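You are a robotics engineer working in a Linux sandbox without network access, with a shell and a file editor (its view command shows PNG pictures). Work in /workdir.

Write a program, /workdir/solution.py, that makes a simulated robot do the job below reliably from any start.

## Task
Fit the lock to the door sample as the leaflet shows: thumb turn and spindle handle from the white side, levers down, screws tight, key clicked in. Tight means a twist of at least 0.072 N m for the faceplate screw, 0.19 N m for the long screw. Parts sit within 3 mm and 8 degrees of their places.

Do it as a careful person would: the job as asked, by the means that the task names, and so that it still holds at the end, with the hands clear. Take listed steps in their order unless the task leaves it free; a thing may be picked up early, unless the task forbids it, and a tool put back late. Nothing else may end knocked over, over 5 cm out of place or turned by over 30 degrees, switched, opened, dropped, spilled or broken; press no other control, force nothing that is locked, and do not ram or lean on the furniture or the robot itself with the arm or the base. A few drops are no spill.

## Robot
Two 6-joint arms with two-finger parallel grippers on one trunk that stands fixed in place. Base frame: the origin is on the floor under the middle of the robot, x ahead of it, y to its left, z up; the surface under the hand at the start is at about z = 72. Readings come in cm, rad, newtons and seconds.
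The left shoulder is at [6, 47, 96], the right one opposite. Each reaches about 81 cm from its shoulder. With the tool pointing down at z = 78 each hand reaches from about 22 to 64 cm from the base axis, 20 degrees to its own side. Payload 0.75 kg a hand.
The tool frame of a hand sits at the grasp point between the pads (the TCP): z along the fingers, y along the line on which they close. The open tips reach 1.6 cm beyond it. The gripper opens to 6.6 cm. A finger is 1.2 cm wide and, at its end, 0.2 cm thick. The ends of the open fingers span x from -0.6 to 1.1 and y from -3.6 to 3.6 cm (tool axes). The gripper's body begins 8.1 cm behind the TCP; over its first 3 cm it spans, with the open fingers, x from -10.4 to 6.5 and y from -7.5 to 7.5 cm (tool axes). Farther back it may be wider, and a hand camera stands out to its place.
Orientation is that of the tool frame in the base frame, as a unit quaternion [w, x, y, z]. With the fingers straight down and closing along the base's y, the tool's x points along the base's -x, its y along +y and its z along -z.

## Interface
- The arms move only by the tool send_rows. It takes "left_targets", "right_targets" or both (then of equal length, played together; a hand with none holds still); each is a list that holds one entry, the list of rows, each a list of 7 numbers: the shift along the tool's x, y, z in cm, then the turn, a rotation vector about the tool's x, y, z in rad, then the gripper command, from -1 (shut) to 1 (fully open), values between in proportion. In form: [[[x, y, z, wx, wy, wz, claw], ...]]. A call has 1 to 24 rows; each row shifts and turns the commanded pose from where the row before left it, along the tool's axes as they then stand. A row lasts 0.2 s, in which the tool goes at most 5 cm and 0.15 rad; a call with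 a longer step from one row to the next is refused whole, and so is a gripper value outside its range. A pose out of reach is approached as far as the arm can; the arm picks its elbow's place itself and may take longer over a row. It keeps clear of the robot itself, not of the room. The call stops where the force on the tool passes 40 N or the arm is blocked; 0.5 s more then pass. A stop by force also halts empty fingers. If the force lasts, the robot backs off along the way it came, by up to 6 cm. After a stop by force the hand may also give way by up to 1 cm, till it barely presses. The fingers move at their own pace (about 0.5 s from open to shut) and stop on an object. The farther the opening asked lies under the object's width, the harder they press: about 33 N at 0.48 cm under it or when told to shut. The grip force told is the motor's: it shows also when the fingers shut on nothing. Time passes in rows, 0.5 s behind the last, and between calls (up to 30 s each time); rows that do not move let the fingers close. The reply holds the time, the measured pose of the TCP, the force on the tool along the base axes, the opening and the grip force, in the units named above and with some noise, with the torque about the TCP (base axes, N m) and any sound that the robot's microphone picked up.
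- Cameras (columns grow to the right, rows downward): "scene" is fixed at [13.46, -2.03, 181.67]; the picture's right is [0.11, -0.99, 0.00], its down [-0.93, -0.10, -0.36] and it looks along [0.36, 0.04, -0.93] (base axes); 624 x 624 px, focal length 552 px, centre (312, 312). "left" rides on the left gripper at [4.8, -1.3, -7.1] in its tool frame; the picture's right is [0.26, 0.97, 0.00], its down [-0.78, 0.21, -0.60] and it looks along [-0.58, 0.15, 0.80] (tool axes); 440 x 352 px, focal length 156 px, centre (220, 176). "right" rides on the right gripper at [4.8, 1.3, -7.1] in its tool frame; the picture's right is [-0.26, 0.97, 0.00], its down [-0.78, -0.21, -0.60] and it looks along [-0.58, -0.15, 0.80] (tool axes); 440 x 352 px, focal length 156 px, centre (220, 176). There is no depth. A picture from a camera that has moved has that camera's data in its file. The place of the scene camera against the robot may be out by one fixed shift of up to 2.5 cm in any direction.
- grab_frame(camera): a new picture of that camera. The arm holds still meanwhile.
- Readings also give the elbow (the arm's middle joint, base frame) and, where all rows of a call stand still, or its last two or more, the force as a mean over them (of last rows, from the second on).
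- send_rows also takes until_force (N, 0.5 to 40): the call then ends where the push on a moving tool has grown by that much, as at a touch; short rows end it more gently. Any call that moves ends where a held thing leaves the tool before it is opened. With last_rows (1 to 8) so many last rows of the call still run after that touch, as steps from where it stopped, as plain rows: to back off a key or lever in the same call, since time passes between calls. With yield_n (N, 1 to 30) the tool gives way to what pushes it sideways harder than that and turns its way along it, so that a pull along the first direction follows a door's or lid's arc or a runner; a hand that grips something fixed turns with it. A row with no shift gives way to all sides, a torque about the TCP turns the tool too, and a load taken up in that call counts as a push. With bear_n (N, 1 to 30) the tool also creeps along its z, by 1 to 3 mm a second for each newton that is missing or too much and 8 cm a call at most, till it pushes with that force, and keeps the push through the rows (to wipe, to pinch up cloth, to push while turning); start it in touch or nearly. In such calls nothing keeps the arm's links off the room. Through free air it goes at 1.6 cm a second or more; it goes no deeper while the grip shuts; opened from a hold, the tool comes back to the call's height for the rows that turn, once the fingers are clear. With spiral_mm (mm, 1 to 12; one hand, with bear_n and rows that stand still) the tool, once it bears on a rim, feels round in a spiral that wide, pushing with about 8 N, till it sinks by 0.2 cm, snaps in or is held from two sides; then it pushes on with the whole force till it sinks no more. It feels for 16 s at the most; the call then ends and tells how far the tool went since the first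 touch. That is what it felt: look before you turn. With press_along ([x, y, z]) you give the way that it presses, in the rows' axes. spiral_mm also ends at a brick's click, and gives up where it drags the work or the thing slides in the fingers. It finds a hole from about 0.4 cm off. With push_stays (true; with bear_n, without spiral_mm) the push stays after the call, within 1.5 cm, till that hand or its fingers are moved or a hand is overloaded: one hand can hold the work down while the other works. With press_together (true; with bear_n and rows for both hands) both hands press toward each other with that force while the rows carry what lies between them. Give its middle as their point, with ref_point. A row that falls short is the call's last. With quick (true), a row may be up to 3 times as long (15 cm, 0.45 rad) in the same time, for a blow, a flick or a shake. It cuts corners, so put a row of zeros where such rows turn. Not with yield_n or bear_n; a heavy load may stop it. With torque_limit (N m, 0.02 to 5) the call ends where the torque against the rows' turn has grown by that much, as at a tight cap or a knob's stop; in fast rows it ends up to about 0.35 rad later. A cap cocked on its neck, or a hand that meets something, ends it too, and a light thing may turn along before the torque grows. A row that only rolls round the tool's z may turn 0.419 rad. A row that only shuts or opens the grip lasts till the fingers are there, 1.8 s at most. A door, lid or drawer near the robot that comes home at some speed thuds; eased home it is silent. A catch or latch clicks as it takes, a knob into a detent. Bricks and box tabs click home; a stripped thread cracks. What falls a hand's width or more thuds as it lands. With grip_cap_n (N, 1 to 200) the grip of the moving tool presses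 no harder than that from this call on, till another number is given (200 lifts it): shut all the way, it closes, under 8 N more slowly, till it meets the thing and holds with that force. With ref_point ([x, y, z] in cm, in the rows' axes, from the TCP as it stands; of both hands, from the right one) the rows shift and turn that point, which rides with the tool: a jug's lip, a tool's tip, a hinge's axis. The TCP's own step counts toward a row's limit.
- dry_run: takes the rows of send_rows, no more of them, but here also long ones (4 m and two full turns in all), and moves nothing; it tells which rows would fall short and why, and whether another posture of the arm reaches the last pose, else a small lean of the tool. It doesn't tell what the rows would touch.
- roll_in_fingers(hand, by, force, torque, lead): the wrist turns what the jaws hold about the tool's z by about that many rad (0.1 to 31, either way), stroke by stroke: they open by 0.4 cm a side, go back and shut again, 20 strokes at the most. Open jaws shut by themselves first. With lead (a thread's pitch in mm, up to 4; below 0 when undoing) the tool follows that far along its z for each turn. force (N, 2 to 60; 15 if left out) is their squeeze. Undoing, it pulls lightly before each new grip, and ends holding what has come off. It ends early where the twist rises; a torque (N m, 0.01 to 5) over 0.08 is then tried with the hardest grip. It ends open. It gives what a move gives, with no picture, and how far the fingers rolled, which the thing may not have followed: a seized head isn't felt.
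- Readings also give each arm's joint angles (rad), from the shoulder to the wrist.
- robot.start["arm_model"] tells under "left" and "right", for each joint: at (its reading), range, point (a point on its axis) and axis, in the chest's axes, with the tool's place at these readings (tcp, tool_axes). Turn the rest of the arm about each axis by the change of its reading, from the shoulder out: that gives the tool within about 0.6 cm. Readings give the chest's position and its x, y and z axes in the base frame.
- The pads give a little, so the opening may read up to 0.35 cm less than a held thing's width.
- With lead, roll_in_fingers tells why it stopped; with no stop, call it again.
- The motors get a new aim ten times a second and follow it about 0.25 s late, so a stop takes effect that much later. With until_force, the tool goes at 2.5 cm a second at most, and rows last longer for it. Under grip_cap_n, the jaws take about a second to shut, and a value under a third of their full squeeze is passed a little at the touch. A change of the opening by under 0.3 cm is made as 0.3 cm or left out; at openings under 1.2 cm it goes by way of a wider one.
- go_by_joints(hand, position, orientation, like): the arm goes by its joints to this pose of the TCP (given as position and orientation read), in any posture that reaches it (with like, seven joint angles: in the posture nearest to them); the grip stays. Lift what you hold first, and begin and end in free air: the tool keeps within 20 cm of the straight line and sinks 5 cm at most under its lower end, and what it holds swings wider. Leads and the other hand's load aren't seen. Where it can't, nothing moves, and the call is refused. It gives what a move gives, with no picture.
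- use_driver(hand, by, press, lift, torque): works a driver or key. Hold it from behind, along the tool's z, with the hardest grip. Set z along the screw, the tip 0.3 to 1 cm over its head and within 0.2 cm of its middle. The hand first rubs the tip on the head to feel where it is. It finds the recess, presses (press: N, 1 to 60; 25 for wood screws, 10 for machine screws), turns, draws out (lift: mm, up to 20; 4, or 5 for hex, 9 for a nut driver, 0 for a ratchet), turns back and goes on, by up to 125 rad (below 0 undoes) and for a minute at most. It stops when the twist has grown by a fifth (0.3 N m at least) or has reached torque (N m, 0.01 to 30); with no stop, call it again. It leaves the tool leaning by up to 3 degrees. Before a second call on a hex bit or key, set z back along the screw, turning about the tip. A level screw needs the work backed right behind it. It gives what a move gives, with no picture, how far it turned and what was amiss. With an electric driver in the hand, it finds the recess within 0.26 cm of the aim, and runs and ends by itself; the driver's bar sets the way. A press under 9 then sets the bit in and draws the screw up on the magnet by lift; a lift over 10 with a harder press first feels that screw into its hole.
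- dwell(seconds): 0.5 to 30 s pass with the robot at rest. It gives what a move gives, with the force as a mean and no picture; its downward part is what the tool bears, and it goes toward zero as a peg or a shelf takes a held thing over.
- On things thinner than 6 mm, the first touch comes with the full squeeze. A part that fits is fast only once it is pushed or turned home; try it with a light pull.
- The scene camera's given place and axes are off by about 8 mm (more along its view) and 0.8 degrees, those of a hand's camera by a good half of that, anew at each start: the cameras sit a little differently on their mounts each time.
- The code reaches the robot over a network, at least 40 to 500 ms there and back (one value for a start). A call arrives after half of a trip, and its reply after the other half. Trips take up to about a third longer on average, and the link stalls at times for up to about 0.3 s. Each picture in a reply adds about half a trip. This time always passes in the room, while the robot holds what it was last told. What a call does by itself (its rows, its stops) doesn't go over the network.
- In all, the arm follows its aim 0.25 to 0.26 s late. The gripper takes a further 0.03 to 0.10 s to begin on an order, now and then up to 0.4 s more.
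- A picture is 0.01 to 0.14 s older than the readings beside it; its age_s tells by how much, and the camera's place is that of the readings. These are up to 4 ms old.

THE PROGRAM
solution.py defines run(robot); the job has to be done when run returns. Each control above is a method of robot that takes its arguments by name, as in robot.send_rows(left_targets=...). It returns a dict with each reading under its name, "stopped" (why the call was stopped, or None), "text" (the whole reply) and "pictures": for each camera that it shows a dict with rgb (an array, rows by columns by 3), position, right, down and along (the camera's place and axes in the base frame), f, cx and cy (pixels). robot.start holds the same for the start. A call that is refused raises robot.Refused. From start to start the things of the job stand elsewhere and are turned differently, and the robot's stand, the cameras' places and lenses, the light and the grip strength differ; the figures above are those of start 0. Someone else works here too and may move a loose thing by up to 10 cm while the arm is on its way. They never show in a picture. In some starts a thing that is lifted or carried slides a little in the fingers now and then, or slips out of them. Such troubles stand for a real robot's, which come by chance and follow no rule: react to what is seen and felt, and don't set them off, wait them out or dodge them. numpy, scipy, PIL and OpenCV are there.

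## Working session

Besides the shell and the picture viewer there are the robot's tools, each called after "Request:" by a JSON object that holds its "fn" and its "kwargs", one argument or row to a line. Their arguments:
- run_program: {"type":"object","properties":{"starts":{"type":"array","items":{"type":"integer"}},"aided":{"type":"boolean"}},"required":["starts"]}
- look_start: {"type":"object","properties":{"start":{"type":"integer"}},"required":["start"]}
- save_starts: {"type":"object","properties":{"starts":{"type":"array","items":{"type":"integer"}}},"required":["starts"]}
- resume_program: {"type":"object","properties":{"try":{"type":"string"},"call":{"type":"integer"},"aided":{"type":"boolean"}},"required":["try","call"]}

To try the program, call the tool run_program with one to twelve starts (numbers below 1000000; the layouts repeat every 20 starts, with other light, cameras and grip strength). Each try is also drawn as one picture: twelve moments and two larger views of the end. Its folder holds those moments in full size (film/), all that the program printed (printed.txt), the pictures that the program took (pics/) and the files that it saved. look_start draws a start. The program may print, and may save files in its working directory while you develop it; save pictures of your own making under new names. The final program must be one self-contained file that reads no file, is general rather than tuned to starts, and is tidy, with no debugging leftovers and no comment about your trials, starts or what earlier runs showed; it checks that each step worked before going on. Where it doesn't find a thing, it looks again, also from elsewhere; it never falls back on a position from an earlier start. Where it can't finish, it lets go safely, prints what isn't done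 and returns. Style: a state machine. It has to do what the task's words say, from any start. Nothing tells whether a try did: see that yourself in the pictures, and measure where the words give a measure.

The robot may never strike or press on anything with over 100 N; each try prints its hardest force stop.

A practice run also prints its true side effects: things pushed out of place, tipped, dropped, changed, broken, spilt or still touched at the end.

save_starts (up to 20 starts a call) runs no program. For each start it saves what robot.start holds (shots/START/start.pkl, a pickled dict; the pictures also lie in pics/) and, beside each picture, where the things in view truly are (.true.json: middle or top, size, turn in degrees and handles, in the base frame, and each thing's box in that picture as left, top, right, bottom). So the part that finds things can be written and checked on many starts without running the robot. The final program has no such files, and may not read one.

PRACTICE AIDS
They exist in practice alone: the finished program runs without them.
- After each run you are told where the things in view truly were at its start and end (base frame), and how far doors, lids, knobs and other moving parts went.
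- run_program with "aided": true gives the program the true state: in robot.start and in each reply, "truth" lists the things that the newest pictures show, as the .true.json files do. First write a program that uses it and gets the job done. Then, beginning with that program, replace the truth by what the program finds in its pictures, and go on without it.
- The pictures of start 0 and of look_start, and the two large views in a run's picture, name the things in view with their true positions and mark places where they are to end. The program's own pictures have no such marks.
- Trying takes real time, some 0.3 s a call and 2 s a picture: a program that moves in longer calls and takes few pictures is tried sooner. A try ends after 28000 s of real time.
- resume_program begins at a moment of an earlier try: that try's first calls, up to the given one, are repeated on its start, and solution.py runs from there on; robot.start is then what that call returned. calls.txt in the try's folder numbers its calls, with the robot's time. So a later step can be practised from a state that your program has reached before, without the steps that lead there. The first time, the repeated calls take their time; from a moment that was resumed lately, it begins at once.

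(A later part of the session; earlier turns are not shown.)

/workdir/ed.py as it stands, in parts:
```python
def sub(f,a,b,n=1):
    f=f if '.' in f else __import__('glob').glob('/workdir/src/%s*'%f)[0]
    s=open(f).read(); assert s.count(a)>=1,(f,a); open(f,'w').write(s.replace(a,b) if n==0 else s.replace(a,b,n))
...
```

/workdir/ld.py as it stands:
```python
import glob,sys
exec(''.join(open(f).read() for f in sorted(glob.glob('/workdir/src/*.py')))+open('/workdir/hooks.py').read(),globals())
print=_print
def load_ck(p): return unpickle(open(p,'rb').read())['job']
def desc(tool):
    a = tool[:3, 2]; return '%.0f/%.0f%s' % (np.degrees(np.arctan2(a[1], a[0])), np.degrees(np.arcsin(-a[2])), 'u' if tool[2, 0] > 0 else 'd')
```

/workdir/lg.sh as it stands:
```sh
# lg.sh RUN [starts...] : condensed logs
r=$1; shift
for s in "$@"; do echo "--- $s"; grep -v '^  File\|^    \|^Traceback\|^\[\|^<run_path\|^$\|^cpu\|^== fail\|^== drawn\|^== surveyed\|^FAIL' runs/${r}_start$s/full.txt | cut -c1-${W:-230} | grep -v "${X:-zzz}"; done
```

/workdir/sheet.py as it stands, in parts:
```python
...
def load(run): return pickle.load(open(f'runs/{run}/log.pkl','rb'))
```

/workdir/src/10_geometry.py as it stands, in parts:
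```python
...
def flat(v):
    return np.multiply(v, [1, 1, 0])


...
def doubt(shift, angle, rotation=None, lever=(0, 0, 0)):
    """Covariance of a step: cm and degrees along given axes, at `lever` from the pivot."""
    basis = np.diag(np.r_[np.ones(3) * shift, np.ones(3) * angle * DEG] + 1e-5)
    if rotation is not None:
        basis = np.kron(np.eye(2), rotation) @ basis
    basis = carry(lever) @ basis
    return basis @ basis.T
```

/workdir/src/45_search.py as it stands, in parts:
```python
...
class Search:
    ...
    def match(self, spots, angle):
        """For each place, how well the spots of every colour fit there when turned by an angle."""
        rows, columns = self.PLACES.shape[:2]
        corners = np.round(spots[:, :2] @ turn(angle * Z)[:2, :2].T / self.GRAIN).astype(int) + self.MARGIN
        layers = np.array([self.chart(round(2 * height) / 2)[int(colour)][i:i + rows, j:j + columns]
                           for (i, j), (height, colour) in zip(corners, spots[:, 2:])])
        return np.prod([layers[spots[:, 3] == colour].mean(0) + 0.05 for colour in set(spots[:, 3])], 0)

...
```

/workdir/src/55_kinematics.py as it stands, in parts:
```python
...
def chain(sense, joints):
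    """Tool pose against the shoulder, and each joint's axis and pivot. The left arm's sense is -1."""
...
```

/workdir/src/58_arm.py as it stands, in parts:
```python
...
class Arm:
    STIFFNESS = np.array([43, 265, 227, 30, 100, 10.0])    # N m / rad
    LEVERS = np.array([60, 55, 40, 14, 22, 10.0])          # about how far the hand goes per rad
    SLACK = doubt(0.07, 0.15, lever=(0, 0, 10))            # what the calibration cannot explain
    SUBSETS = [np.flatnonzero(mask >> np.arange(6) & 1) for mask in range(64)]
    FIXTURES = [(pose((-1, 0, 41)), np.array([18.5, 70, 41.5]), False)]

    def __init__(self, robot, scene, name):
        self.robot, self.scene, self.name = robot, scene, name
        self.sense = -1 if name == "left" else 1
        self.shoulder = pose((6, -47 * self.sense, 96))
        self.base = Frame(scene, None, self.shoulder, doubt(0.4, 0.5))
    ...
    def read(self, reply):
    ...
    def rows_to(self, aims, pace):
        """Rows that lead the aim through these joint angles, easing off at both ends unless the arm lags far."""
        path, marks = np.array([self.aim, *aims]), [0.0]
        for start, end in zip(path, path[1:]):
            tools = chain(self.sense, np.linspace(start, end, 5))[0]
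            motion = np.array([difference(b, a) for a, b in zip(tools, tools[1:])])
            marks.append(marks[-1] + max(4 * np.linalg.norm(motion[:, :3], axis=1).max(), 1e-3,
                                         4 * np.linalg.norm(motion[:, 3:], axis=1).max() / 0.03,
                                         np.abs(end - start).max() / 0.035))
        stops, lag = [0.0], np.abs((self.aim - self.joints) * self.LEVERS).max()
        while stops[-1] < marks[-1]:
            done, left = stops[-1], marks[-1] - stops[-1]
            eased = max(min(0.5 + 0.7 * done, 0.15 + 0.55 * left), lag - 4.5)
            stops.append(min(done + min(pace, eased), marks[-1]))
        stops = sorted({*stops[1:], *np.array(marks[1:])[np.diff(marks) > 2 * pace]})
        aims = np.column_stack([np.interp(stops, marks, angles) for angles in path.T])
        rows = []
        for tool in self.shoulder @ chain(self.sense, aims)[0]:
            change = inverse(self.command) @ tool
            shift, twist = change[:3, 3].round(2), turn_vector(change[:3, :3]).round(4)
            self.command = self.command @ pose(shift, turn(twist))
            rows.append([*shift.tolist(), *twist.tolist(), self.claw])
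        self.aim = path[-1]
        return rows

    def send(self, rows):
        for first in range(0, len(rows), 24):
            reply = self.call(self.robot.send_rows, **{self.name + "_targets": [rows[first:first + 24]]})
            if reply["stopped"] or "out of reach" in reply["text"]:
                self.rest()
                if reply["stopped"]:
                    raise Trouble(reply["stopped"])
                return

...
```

Request:
{"fn": "resume_program", "kwargs": {
  "try": "109_start150",
  "call": 164
}}

```text
start 150: the program ran to its end; ended at 327 s after 5 calls; force stops 1, the hardest at 40 N; side effects: wj case is still touched; picture: runs/115_start150/film.png
truly, at the start (base frame, cm): mortise lock middle [62.8, 24.8, 77.5], turned -68.0 degrees; lock cylinder middle [61.4, 44.5, 74.5], turned -145.0 degrees; spindle handle middle [48.2, 42.7, 72.9], turned 23.0 degrees; socket handle middle [39.9, -11.5, 72.9], turned 16.0 degrees; door key middle [53.3, -18.4, 74.4], turned -99.0 degrees; faceplate screw middle [41.5, -28.9, 76.8], turned -51.0 degrees; faceplate screw middle [44.0, -32.1, 76.8], turned -51.0 degrees; long screw middle [46.5, -35.2, 75.4], turned -51.0 degrees; electric cross screwdriver middle [56.2, -29.6, 87.9], turned -74.0 degrees; way bar (green end pushed in: it drives in; red: o middle [55.8, -29.8, 82.8], slid to 0.5 (shut -0.5, open 0.5); key rest middle [53.2, -18.6, 73.0], turned -99.0 degrees; screw stand middle [44.0, -32.1, 74.2], turned -51.0 degrees; door sample middle [57.0, 5.0, 81.2], turned -90.0 degrees; tool block middle [56.3, -29.6, 75.5], turned -74.0 degrees
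truly, at the end (base frame, cm): mortise lock middle [61.6, 20.1, 84.1], turned -67.0 degrees; lock cylinder middle [61.4, 44.5, 74.5], turned -145.0 degrees; spindle handle middle [48.2, 42.7, 72.9], turned 23.0 degrees; socket handle middle [39.9, -11.5, 72.9], turned 16.0 degrees; door key middle [53.3, -18.4, 74.4], turned -99.0 degrees; faceplate screw middle [41.5, -28.9, 76.8], turned -51.0 degrees; lock holder middle [62.7, 24.9, 74.0], turned -66.0 degrees; door sample middle [49.6, 4.8, 81.2], turned -90.0 degrees; leaflet middle [85.6, 33.4, 85.3], turned -89.0 degrees; cylinder rest middle [62.0, 43.6, 73.0], turned -78.0 degrees; electric cross screwdriver middle [56.2, -29.6, 87.9], turned -74.0 degrees; way bar (green end pushed in: it drives in; red: o middle [55.8, -29.8, 82.8], slid to 0.5 (shut -0.5, open 0.5); screw stand middle [44.0, -32.1, 74.2], turned -51.0 degrees; tool block middle [56.3, -29.6, 75.5], turned -74.0 degrees; key rest middle [53.2, -18.6, 73.0], turned -99.0 degrees
truly, parts that move: way bar (green end pushed in: it drives in; red: o slides from -5 (shut) to 5 (open) mm: 5 at the start, 5 to 5 on the way, 5 at the end
319.8 [63.45, 19.65, 81.75] [1.9, -1.3, -0.7] [-0.13, 0.08, 0.02] [0.255, 0.895, 0.0, 1.229, 1.134, 0.723, -1.639] 3.56 None
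321.0 [63.08, 19.82, 82.02] [8.0, -3.3, -10.5] [-0.02, -0.06, 0.2] [0.255, 0.881, 0.0, 1.229, 1.08, 0.74, -1.562] 3.56 None
321.9 [62.65, 19.93, 82.32] [23.9, -6.5, -19.2] [-0.02, -0.04, 0.18] [0.255, 0.869, 0.0, 1.232, 1.045, 0.759, -1.517] 3.56 None
323.2 [62.17, 20.11, 82.03] [-2.7, 0.7, -2.3] [-0.02, -0.09, 0.15] [0.253, 0.869, 0.0, 1.234, 1.018, 0.778, -1.51] 3.56 stopped in row 1 (left hand): the force on the tool passed its limit at 40 N (the readings are from after the stop); the commanded pose is now the measured one
324.4 [61.95, 20.19, 81.95] [2.2, -1.0, -5.2] [0.01, -0.48, 0.0] [0.255, 0.867, 0.0, 1.234, 1.0, 0.785, -1.517] 3.56 None
326.6 [61.7, 20.42, 89.1] [2.8, -1.1, -9.6] [-0.07, -0.14, 0.16] [0.251, 0.749, 0.0, 1.192, 0.862, 0.906, -1.285] 3.56 None
```

```bash
cd /workdir && cat > t_z.py <<'E'
exec(open('ld.py').read())
import re
def strain(q, w, reach=0):
    tool,_,piv=chain(1,q); out=np.array([np.cos(q[0]),np.sin(q[0]),0])
    e,wr=piv[2]@out,piv[3]@out; z=tool[:3,2]@out; x=tool[:3,0]@out
    up=2.07*np.cos(q[1])+22.65*np.sin(q[1]); f=(wr-e)/30
    return (7.78*up+3.16*(e+10.6*f)+4.07*(e+25.1*f)+1.13*(wr+4.7*z)+4.14*(wr+9.4*z-3.4*x)+1.69*(wr+15*z)+w*(wr+(21+reach)*z))/100
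print('A',strain([.255,.87,1.234,1.0,.785,-1.5],4), strain([.255,.895,1.229,1.134,.723,-1.64],4), strain([.24,.84,1.0,.6,.95,-1.59],4))
W={'lock':4,'driver':3,'spindle handle':1.5,'socket handle':1.3,'cylinder':1}
R=[]
for f in sorted(glob.glob('runs/0[7-9]*/full.txt')+glob.glob('runs/10*/full.txt')):
    L=open(f).read().split('\n')
    for i,l in enumerate(L):
        m=re.match(r' took (.) (.*) w[\d.]+ (\S+) q\[(.*)\]',l)
        if m:
            q=np.array(m.group(4).split(),float); bad=any('its limit' in k or 'blocked' in k for k in L[i+1:i+3])
            R.append((strain(q,W.get(m.group(2),0)),m.group(2),f[5:-9],m.group(3),q,bad))
R.sort(key=lambda r:-r[0])
for r in R[:45]+[r for r in R[45:] if r[-1]]: print('%.2f'%r[0],*r[1:])
E
python3 t_z.py; X="heard" W=160 bash lg.sh 089 119 | grep -B6 -A2 "c148"; X="heard" W=160 bash lg.sh 074 56 | grep -B6 -A2 "c270"
```

```text
A 11.03072846494018 11.18136325142741 11.29452537707128
11.29 lock 109_start150 -66/40d [ 0.3  0.9  1.2  1.1  0.7 -1.6] True
11.24 lock 089_start119 -121/70d [ 0.3  1.   0.7  0.3  1.5 -1.9] True
11.24 lock 109_start159 -121/70d [ 0.3  1.   0.7  0.3  1.5 -1.9] False
10.91 lock 109_start159 -120/70u [0.4 0.9 0.9 0.3 1.4 1.3] False
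10.78 lock 092_start134 -114/75u [0.3 0.9 1.  0.4 1.3 1.4] False
10.76 lock 078_start94 -117/75d [ 0.3  0.9  1.   0.4  1.3 -1.8] False
10.76 lock 099_start214 -115/75d [ 0.3  0.9  1.   0.4  1.3 -1.8] False
10.71 lock 099_start208 -75/39u [0.3 0.9 1.3 1.1 0.8 1.4] False
10.69 lock 088_start108 -75/40u [0.3 0.9 1.3 1.1 0.8 1.5] False
10.69 lock 093_start128 -75/40u [0.3 0.9 1.3 1.1 0.8 1.5] False
10.69 lock 099_start228 -74/40u [0.3 0.9 1.3 1.1 0.8 1.5] False
10.63 lock 088_start110 -68/45u [0.2 0.8 1.3 1.  0.8 1.5] False
10.54 lock 076_start46 -98/75d [ 0.2  0.8  1.1  0.3  1.2 -1.6] False
10.54 lock 081_start106 -98/80d [ 0.3  0.8  1.1  0.2  1.2 -1.5] False
10.54 lock 081_start106 -96/80d [ 0.3  0.8  1.1  0.2  1.2 -1.5] False
10.54 lock 094_start146 -99/80d [ 0.3  0.8  1.1  0.2  1.2 -1.5] False
10.51 lock 093_start138 -84/30u [0.4 0.9 1.4 1.5 0.9 1.1] False
10.45 lock 093_start130 -68/35u [0.1 0.9 1.4 1.3 0.8 1.2] False
10.45 lock 109_start150 -68/35u [0.1 0.9 1.4 1.3 0.8 1.2] False
10.42 lock 081_start104 -116/45u [0.4 0.9 1.2 0.8 1.2 1.2] False
10.39 driver 093_start130 103/11u [0.8 0.7 0.9 1.4 1.  1.8] False
10.38 lock 078_start98 -84/41u [0.4 0.8 1.4 1.2 0.8 1.4] False
10.34 lock 076_start44 -116/40u [0.4 0.9 1.2 0.9 1.3 1.1] False
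10.34 lock 088_start104 -116/40u [0.4 0.9 1.2 0.9 1.3 1.1] False
10.34 lock 094_start144 -116/40u [0.4 0.9 1.2 0.9 1.3 1.1] False
10.31 lock 071_start45 -106/55u [0.2 0.8 1.2 0.6 1.2 1.2] False
10.27 lock 076_start45 -106/60u [0.2 0.8 1.2 0.5 1.2 1.3] False
10.26 driver 076_start44 -5/9u [ 0.4  0.9  1.5 -2.5  0.8 -0.5] False
10.26 driver 088_start104 -5/9u [ 0.4  0.9  1.5 -2.5  0.8 -0.5] False
10.26 driver 094_start144 -6/8u [ 0.4  0.9  1.5 -2.5  0.8 -0.5] False
10.25 driver 094_start144 -4/9u [ 0.4  0.9  1.5 -2.5  0.7 -0.5] False
10.24 lock 071_start44 -116/30u [0.4 1.  1.2 1.  1.4 1. ] False
10.24 lock 088_start109 -100/45u [0.3 0.8 1.3 0.9 1.1 1.1] False
10.21 lock 109_start145 -106/70d [ 0.3  0.8  1.2  0.3  1.2 -1.7] False
10.20 lock 070_start45 -107/50u [0.2 0.8 1.2 0.7 1.3 1.1] False
10.20 lock 092_start125 -106/49u [0.2 0.8 1.2 0.7 1.3 1.1] False
10.20 lock 088_start105 -108/75u [0.3 0.8 1.2 0.2 1.2 1.5] False
10.18 lock 099_start236 -98/35u [0.1 0.9 1.3 1.  1.2 1.1] False
10.17 lock 071_start56 -99/50u [0.2 0.8 1.3 0.8 1.1 1.3] False
10.17 lock 078_start96 -98/50u [0.2 0.8 1.3 0.8 1.1 1.3] False
10.17 lock 081_start116 -98/49u [0.2 0.8 1.3 0.8 1.1 1.3] False
10.17 lock 089_start136 -99/50u [0.2 0.8 1.3 0.8 1.1 1.3] False
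10.09 lock 070_start56 -98/45u [0.2 0.8 1.3 0.9 1.2 1.2] False
10.09 driver 093_start128 -17/8u [ 0.3  0.9  1.5 -2.2  0.9 -0.6] False
10.09 driver 099_start228 -16/9u [ 0.3  0.9  1.5 -2.2  0.9 -0.6] False
8.64 door sample 080_start96 2/40d [ 1.   0.8  1.1 -1.   0.9  1.5] True
8.63 door sample 080_start96 2/40d [ 1.   0.8  1.1 -0.9  0.9  1.5] True
8.52 door sample 079_start96 2/30d [ 1.   0.8  1.2 -1.3  0.9  1.8] True
7.19 door sample 078_start96 2/60u [ 1.1  0.5  1.4 -0.6  1.  -1.7] True
 haul left 0.06
 noted door sample [42.5  4.3 72. ] -0
 shifted [-6. -1.] -> [42.78  4.31]
== LOCK  call 129  t=263.6  cpu 37
 took l lock w3.55 -121/70d q[ 0.3  1.   0.7  0.3  1.5 -1.9]
  [147] stopped in row 3 (left hand): the force on the tool passed its limit at 40 N (the readings are from after the stop); the commanded pose is now the measu
 TROUBLE c148 stopped in row 3 (left hand): the force on the tool passed its limit at 40 N (the readings are from after the stop); the commanded pose is now the
Could not put the lock into its mortise: stopped in row 3 (left hand): the force on the tool passed its limit at 40 N (the readings are from after the stop); th
 regain True
--- 56
0.853 0.91 [ 6.2  3.6 -7.4]
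0.824 0.91 [23.  15.5 -7.8]
0.799 0.91 [ 19.5  13.4 -13. ]
  [269] stopped in row 3 (right hand): the force on the tool passed its limit at 40 N (the readings are from after the stop); the commanded pose is now the meas
 TROUBLE c270 stopped in row 3 (right hand): the force on the tool passed its limit at 40 N (the readings are from after the stop); the commanded pose is now th
```

```bash
cd /workdir && cat ed.py; python3 - <<'E'
from ed import *
sub('58','''        rows = []
        for tool in self.shoulder @ chain(self.sense, aims)[0]:
''','''        rows = []
        for tool in self.shoulder @ chain(self.sense, self.spare_shoulder(aims))[0]:
''')
sub('58','''    def send(self, rows):
''','''    def spare_shoulder(self, aims):
        """Far out and laden, the shoulder's motor is near its limit and only creeps up; it gets more rows there."""
        tools, _, pivots = chain(self.sense, aims)
        weights = self.WEIGHTS + (0, 0, 0 if self.load is None else self.load.weight)
        torques = np.linalg.norm(flat(weights @ np.hstack([pivots[:, 2:4], tools[:, None, :3, 3]])), axis=1) / 100
        starts = np.vstack([self.aim, aims[:-1]])
        counts = 2 + (torques > self.SHOULDER_LIFTS) * np.maximum(starts - aims, 0)[:, 1] / 0.003
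        return np.vstack([np.linspace(start, end, int(count))[1:] for start, end, count in zip(starts, aims, counts)])

    def send(self, rows):
''')
sub('58','''    SLACK = doubt(''','''    WEIGHTS = np.array([8.0, 8.0, 3.5])                    # N, as if they hung at the elbow, the wrist and the tool
    SHOULDER_LIFTS = 10.2                                  # N m
    SLACK = doubt(''')
E
cat src/45_search.py src/50_scene.py; grep -n -A22 "def screw_shape" src/30_models.py; grep -n "def flat" -A3 src/10*; grep -n "^SCREWS" -A3 src/*
```

```text
def sub(f,a,b,n=1):
    f=f if '.' in f else __import__('glob').glob('/workdir/src/%s*'%f)[0]
    s=open(f).read(); assert s.count(a)>=1,(f,a); open(f,'w').write(s.replace(a,b) if n==0 else s.replace(a,b,n))
def cut(f,a,b,new):
    f=f if '.' in f else __import__('glob').glob('/workdir/src/%s*'%f)[0]
    s=open(f).read(); i=s.index(a); j=len(s) if b is None else s.index(b,i+1); open(f,'w').write(s[:i]+new+s[j:])


# ----------------------------------------------------------------------------
# Search: where on the bench a shape stands, by its colours and then by its edges.
# ----------------------------------------------------------------------------

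WOOD_TONE = np.array([0.17, 0.23])      # the usual logarithms of red to green and of green to blue


def lattice(low, high, step):
    xs, ys = (np.arange(a, b + step / 2, step) for a, b in zip(low, high))
    return np.stack([*np.meshgrid(xs, ys, indexing="ij"), np.zeros((len(xs), len(ys)))], 2)


def ramp(value, none, full):
    return np.clip((value - none) / (full - none), 0, 1)


def tones(picture):
    """How much redder and yellower than the bench's wood each pixel is. Where a channel is
    overexposed, it is taken to be as bright as it would be on wood or on grey."""
    rgb = cv2.GaussianBlur(picture.rgb, (0, 0), 0.7)
    ratios, blown = -np.diff(np.log(rgb + 10)), ramp(rgb, 243, 253)
    pixels, _ = picture.project(lattice((34, 20), (66, 46), 1) * [1, np.sign(picture.eye[1]), 1] + BENCH * Z)
    u, v = pixels[picture.shows(pixels)].astype(int).T
    wood = ratios[v, u] + blown[v, u, :2] * np.maximum(WOOD_TONE - ratios[v, u], 0)
    redness, yellowness = np.moveaxis(ratios - np.median(np.vstack([WOOD_TONE, wood]), 0), 2, 0)
    yellowness += blown[..., 1] * (1 - 0.35 * blown[..., 2]) * np.maximum(-yellowness, 0)
    redness += blown[..., 0] * np.maximum(0.7 * np.minimum(yellowness, 0) - redness, 0)
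    return redness, yellowness


def colours(picture):
    """How much each pixel looks like each of the COLOURS."""
    redness, yellowness = tones(picture)
    red, green = ramp(redness - 0.4 * yellowness, 0.27, 0.47), ramp(redness, -0.29, -0.52)
    yellow = ramp(yellowness - 1.2 * redness, 0.13, 0.3) * (1 - green)
    grey = ramp(np.maximum(redness / 0.15, yellowness / 0.21), -0.2, -0.5) * (1 - green)
    return np.dstack([np.maximum(1 - grey - yellow - red - green, 0), grey, yellow, red, green]).astype(np.float32)


class Search:
    """Pictures of the whole bench, less what the known solids take up or hide."""
    GRAIN, MARGIN = 0.5, 60
    PLACES = lattice((22, -62), (96, 62), GRAIN)

    def __init__(self, pictures, solids):
        self.pictures, self.solids, self.charts = pictures, solids, {}
        self.colours = [colours(picture) for picture in pictures]

    def chart(self, height):
        """The colours of all places at a height over the bench, by the pictures that show them."""
        if height not in self.charts:
            points, total, weights = self.PLACES + (BENCH + height) * Z, 0.02, 0.1
            for picture, shares in zip(self.pictures, self.colours):
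                pixels, _ = picture.project(points)
                shown = picture.shows(pixels)
                shown[shown] = ~hidden(picture.eye, points[shown], self.solids, inset=-0.5)
                seen = np.zeros((*shown.shape, len(COLOURS)), np.float32)
                seen[shown] = shares[tuple(np.round(pixels[shown][:, ::-1]).astype(int).T)]
                seen[..., 1:] = 0.4 * seen[..., 1:] + 0.6 * cv2.dilate(seen[..., 1:], None)
                weight = (shown * 900 / ((points - picture.eye) ** 2).sum(2))[..., None]
                total, weights = total + weight * seen, weights + weight
            chart = cv2.GaussianBlur((total / weights).astype(np.float32), (0, 0), 0.7)
            layers = np.moveaxis(chart, 2, 0)
            self.charts[height] = [np.pad(layer, self.MARGIN, constant_values=0.2) for layer in layers]
        return self.charts[height]

    def match(self, spots, angle):
        """For each place, how well the spots of every colour fit there when turned by an angle."""
        rows, columns = self.PLACES.shape[:2]
        corners = np.round(spots[:, :2] @ turn(angle * Z)[:2, :2].T / self.GRAIN).astype(int) + self.MARGIN
        layers = np.array([self.chart(round(2 * height) / 2)[int(colour)][i:i + rows, j:j + columns]
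                           for (i, j), (height, colour) in zip(corners, spots[:, 2:])])
        return np.prod([layers[spots[:, 3] == colour].mean(0) + 0.05 for colour in set(spots[:, 3])], 0)

    def leads(self, shape, stance, swing):
        """Merits and poses at which the shape's colours show, with wood around them. A stance is a pose
        over the origin, from which the shape may be turned by the swing either way."""
        spots = np.column_stack([place(stance, shape.spots[:, :3]), shape.spots[:, 3]])
        around = lattice((-25, -25), (25, 25), self.GRAIN).reshape(-1, 3) + spots[:, 2].min() * Z
        around = around[np.abs(gaps(around[:, None], 0, shape.solids_at(stance)) - 1.5) < 0.25]
        around = np.pad(RANDOM.permutation(around)[:40], ((0, 0), (0, 1)))
        middle, angles = spots.mean(0) * [1, 1, 0, 0], np.arange(-swing, swing + 1, 6) * DEG
        merits = np.array([self.match(spots - middle, angle) * self.match(around - middle, angle) for angle in angles])
        merits *= self.PLACES[..., 0] > BENCH_EDGE
        for _ in range(6):
            k, i, j = np.unravel_index(merits.argmax(), merits.shape)
            spot = pose(self.PLACES[i, j] + BENCH * Z, turn(angles[k] * Z))
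            yield merits[k, i, j], spot @ shifted(stance, -middle[:3])
            merits[np.cos(angles - angles[k]) > 0.9, max(i - 6, 0):i + 7, max(j - 6, 0):j + 7] = 0

    def confirm(self, shape, where, covariance, apart):
        """The shape's fit to the two pictures that show most of it; they may disagree by `apart`."""
        pictures = sorted(self.pictures, key=lambda view: -Sighting(view, shape, where, self.solids).weights.sum())
        covariance = np.tile(covariance, (2, 2)) + np.kron(np.eye(2), apart)
        return Fitting(pictures[:2], [self.solids] * 2, shape, where, covariance).best()

    def find(self, guises, apart):
        """The pose at which both colours and edges of one of the guises fit best, if they do."""
        leads = [(merit, where, shape) for shape, stances, swing in guises if len(self.pictures) > 1
                 for stance in stances for merit, where in self.leads(shape, stance, swing)]
        leads.sort(key=lambda lead: -lead[0])
        best, found = 0, None
        for merit, where, shape in leads[:6 * len(guises)]:
            if merit < max(0.5 * leads[0][0], 0.1, best / 0.8):
                break
            size = 0.3 + 0.03 * np.ptp(shape.spots[:, :3], axis=0).max()
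            fit = self.confirm(shape, where, doubt([size, size, 0.05], [1, 1, 6]), apart)
            if fit.support + 0.2 * merit > max(0.6, shape.LEAST + 0.1) and merit * fit.support ** 2 > best:
                step = fit.steps(where).reshape(2, 6).mean(0)
                best, found = merit * fit.support ** 2, nudged(where, step * [1, 1, 0, 0, 0, 1])
        for picture in self.pictures:
            picture.maps.clear()
        return found


# ----------------------------------------------------------------------------
# The scene: a tree of frames whose errors one Kalman filter keeps track of.
# ----------------------------------------------------------------------------

def both(rotation):
    return np.kron(np.eye(2), rotation)


class Frame:
    """A pose relative to a parent frame; its error is a step in the parent's axes."""

    def __init__(self, scene, parent, local, covariance):
        self.scene, self.parent, self.local = scene, parent, local
        self.slot = scene.enrol(self, covariance)

    @property
    def pose(self):
        return self.local if self.parent is None else self.parent.pose @ self.local

    def inherited(self, parent):
        """The parent's axes, and how the errors of the scene move this frame by way of that parent."""
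        if parent is None:
            return np.eye(3), np.zeros((6, len(self.scene.covariance)))
        above = parent.pose
        return above[:3, :3], carry(self.pose[:3, 3] - above[:3, 3]) @ parent.effect()

    def own_effect(self):
        return np.eye(6)

    def effect(self, against=None):
        """How the errors of the scene move this frame, in base axes; or move it against another."""
        rotation, result = self.inherited(self.parent)
        result[:, self.slot] += both(rotation) @ self.own_effect()
        return result if against is None else result - self.inherited(against)[1]

    def correct(self, step):
        self.local = nudged(self.local, step)

    def loosen(self, covariance):
        """Adds doubt, given in the frame's own axes."""
        turned = both(self.local[:3, :3])
        self.scene.covariance[self.slot, self.slot] += turned @ covariance @ turned.T

    def reset(self, parent, local, covariance):
        """Forgets all that was known of the frame."""
        self.parent, self.local = parent, local
        self.scene.covariance[self.slot] = self.scene.covariance[:, self.slot] = 0
        self.loosen(covariance)

    def hand_to(self, parent):
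        """From now on the frame moves with another parent."""
        rotation, inherited = self.inherited(parent)
        change = np.eye(len(self.scene.covariance))
        change[self.slot] = both(rotation.T) @ (self.effect() - inherited)
        self.scene.covariance = change @ self.scene.covariance @ change.T
        self.local, self.parent = self.pose if parent is None else inverse(parent.pose) @ self.pose, parent


class Thing(Frame):
    """A frame with a shape. Its play is how it may shift unnoticed, as a covariance in its own axes."""

    def __init__(self, scene, name, shape):
        super().__init__(scene, None, np.eye(4), doubt(0, 0))
        self.name, self.shape, self.known, self.play = name, shape, False, None

    @property
    def borne(self):
        return [frame for frame in self.scene.frames if frame.parent is self]

    def outline(self, count=24):
        points = self.shape.balls(self.pose)[:, :3]
        return points[::max(1, len(points) // count)]

    def solids(self):
        return self.shape.solids_at(self.pose) if self.known else []


class Scene:
    def __init__(self):
        self.frames, self.arms, self.covariance = [], [], np.zeros((0, 0))
        self.clicks = 0             # how many clicks and snaps have been heard
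        self.snapped = False        # whether a snap has been heard, and no pop since
        self.floor = BENCH + 23     # the arms stay above it; it is lowered once all things are found

    def enrol(self, frame, covariance):
        slot = slice(len(self.covariance), len(self.covariance) + 6)
        self.covariance = np.pad(self.covariance, (0, 6))
        self.covariance[slot, slot] = covariance
        self.frames.append(frame)
        return slot

    def solids(self, without=()):
        return [solid for frame in self.frames if isinstance(frame, Thing) and frame not in without
                for solid in frame.solids()]

    def update(self, effect, prior, step, posterior):
        """Takes in that the errors' effect, which had the prior, is now this step with the posterior."""
        gain = self.covariance @ effect.T @ np.linalg.inv(prior)
        self.covariance -= gain @ (prior - posterior) @ gain.T
        self.covariance = (self.covariance + self.covariance.T) / 2
        for frame in self.frames:
            frame.correct(gain[frame.slot] @ step)

    def tie(self, frame, against, where, covariance):
        """Takes in that a frame lies at a pose, as seen from another, within a covariance in base axes."""
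        effect = frame.effect(against)
        spread = effect @ self.covariance @ effect.T
        self.update(effect, spread + covariance, difference(where, frame.pose), np.zeros((6, 6)))

    def fit(self, views, thing, extra=np.zeros((6, 6))):
        """Fits a thing to the arms' pictures near to where it is believed to be; returns also the prior."""
        effect = np.vstack([thing.effect(arm.camera) for arm in views])
        spread = (effect @ self.covariance @ effect.T + np.kron(np.eye(len(views)), doubt(0.015, 0.08))
                  + np.tile(extra, (len(views), len(views))))
        for arm, picture in views.items():
            picture.camera = arm.camera.pose
        solids = [self.solids(without=[thing]) + arm.other.solids() for arm in views]
        return Fitting(list(views.values()), solids, thing.shape, thing.pose, spread).best(), effect, spread

    def sight(self, views, thing):
        """Learns from a picture of one arm or both where a thing is, also if it has shifted;
        tells whether they showed it."""
        fit, effect, spread = self.fit(views, thing)
        if thing.play is not None and fit.support < 0.78:
            turned = both(thing.pose[:3, :3])
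            shift, _, wider = self.fit(views, thing, turned @ thing.play @ turned.T)
            step = shift.steps(thing.pose)
            rarity = min(0.07 + 0.02 * step @ np.linalg.solve(wider, step),
                         0.2 if fit.support > thing.shape.LEAST else 0.1)
            if shift.support > max(fit.support + rarity, thing.shape.LEAST):
                thing.loosen(thing.play)
                fit, spread = shift, wider
        step = fit.steps(thing.pose)
        unmoved = thing.parent is None and step @ np.linalg.solve(spread, step) < 6
        seen = fit.support >= thing.shape.LEAST - 0.08 * unmoved and fit.extent >= 5
        if seen:
            self.update(effect, spread, step, fit.covariance)
        return seen
122:def screw_shape(length):
123-    """Origin on top of the head; z up."""
124-    s = Shape()
125-    s.STEP, s.LEAST, s.length = 0.1, 0.45, length
126-    s.tint("grey", (0, 0, -0.2), (0, 0, 0.3 - length), 5)
127-    s.ring((0, 0, 0), Z, 0.415, ANY, 3)
128-    s.rod((0, 0, -0.35), (0, 0, 0), 0.415)
129-    s.rod((0, 0, 0.05 - length), (0, 0, -0.35), 0.225, ANY, 2)
130-    s.ring((0, 0, -length), -Z, 0.21, ANY, 1, rim=True)
131-    return s
132-
133-
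134-def handle_shape(spindle):
135-    """Origin at the neck's free end; y along the neck to the bend, the lever along -z."""
136-    s = Shape()
137-    s.LEAST = 0.45
138-    path = [(0, NECK + BEND * (np.sin(a) - 1), BEND * (np.cos(a) - 1)) for a in np.linspace(0, np.pi / 2, 4)]
139-    for a, b in zip([(0, 0, 0), *path], [*path, (0, NECK, -LEVER)]):
140-        s.rod(a, b, TUBE)
141-    s.tint("grey", (0, 0.6, 0), (0, 3.2, 0), 4)
142-    s.tint("grey", (0, NECK, -1.4), (0, NECK, 0.6 - LEVER), 6)
143-    s.ring((0, 0, 0), -Y, TUBE, ANY, 2, rim=True)
144-    s.ring((0, NECK, -LEVER), -Z, TUBE, ANY, 2, rim=True)
43:def flat(v):
44-    return np.multiply(v, [1, 1, 0])
45-
46-
src/30_models.py:10:SCREWS = [("near screw", 2.4, (0, 4, 1.45)), ("far screw", 2.4, (0, 0, 1.45)), ("long screw", 5.8, (0, -4, 1.75))]
src/30_models.py-11-FINGERTIP = np.array([0.35, 0, 1.1])
src/30_models.py-12-
src/30_models.py-13-
```

```bash
cd /workdir && for s in 143 145 149 153; do X="heard: click" W=150 bash lg.sh 109 $s | grep -A6 "dropped .* screw"; done
```

```text
c190 dropped far screw [ 48.7 -22.3  79.8]
 TROUBLE c190 the held thing left the tool < fetch set_screw
Could not set the far faceplate screw: the held thing left the tool
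 noted far screw [ 92.  -25.4  72.4] 47
 TROUBLE c228 the right arm finds no place to look from < vantage watch inspect examine fetch set_screw
Could not set the far faceplate screw: the right arm finds no place to look from
 TROUBLE c238 the right arm finds no place to look from < vantage watch inspect examine fetch set_screw
c227 dropped far screw [ 50.2 -21.7  79.9]
 TROUBLE c227 the held thing left the tool < fetch set_screw
Could not set the far faceplate screw: the held thing left the tool
 noted far screw [ 91.4 -23.8  72.4] -64
 TROUBLE c268 the right arm finds no place to look from < vantage watch inspect examine fetch set_screw
Could not set the far faceplate screw: the right arm finds no place to look from
 TROUBLE c278 the right arm finds no place to look from < vantage watch inspect examine fetch set_screw
c152 dropped near screw [ 46.1 -28.2  80.3]
 TROUBLE c152 the held thing left the tool < fetch set_screw
Could not set the near faceplate screw: the held thing left the tool
 noted near screw [ 86.5 -28.8  72.4] -64
 TROUBLE c189 the right arm finds no place to look from < vantage watch inspect examine fetch set_screw
Could not set the near faceplate screw: the right arm finds no place to look from
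 TROUBLE c199 the right arm finds no place to look from < vantage watch inspect examine fetch set_screw
c164 dropped near screw [ 45.3 -28.9  79.9]
 TROUBLE c164 the held thing left the tool < fetch set_screw
Could not set the near faceplate screw: the held thing left the tool
 noted near screw [ 45.5 -29.   72.4] 139
  fit53 c203 r near screw 0.33/52 [-0.14 2.07 0.05 | -0.7 -1.2 4.0] chi 4.0 UNSEEN
 TROUBLE c203 the near screw is not where it was < examine fetch set_screw
Could not set the near faceplate screw: the near screw is not where it was
```

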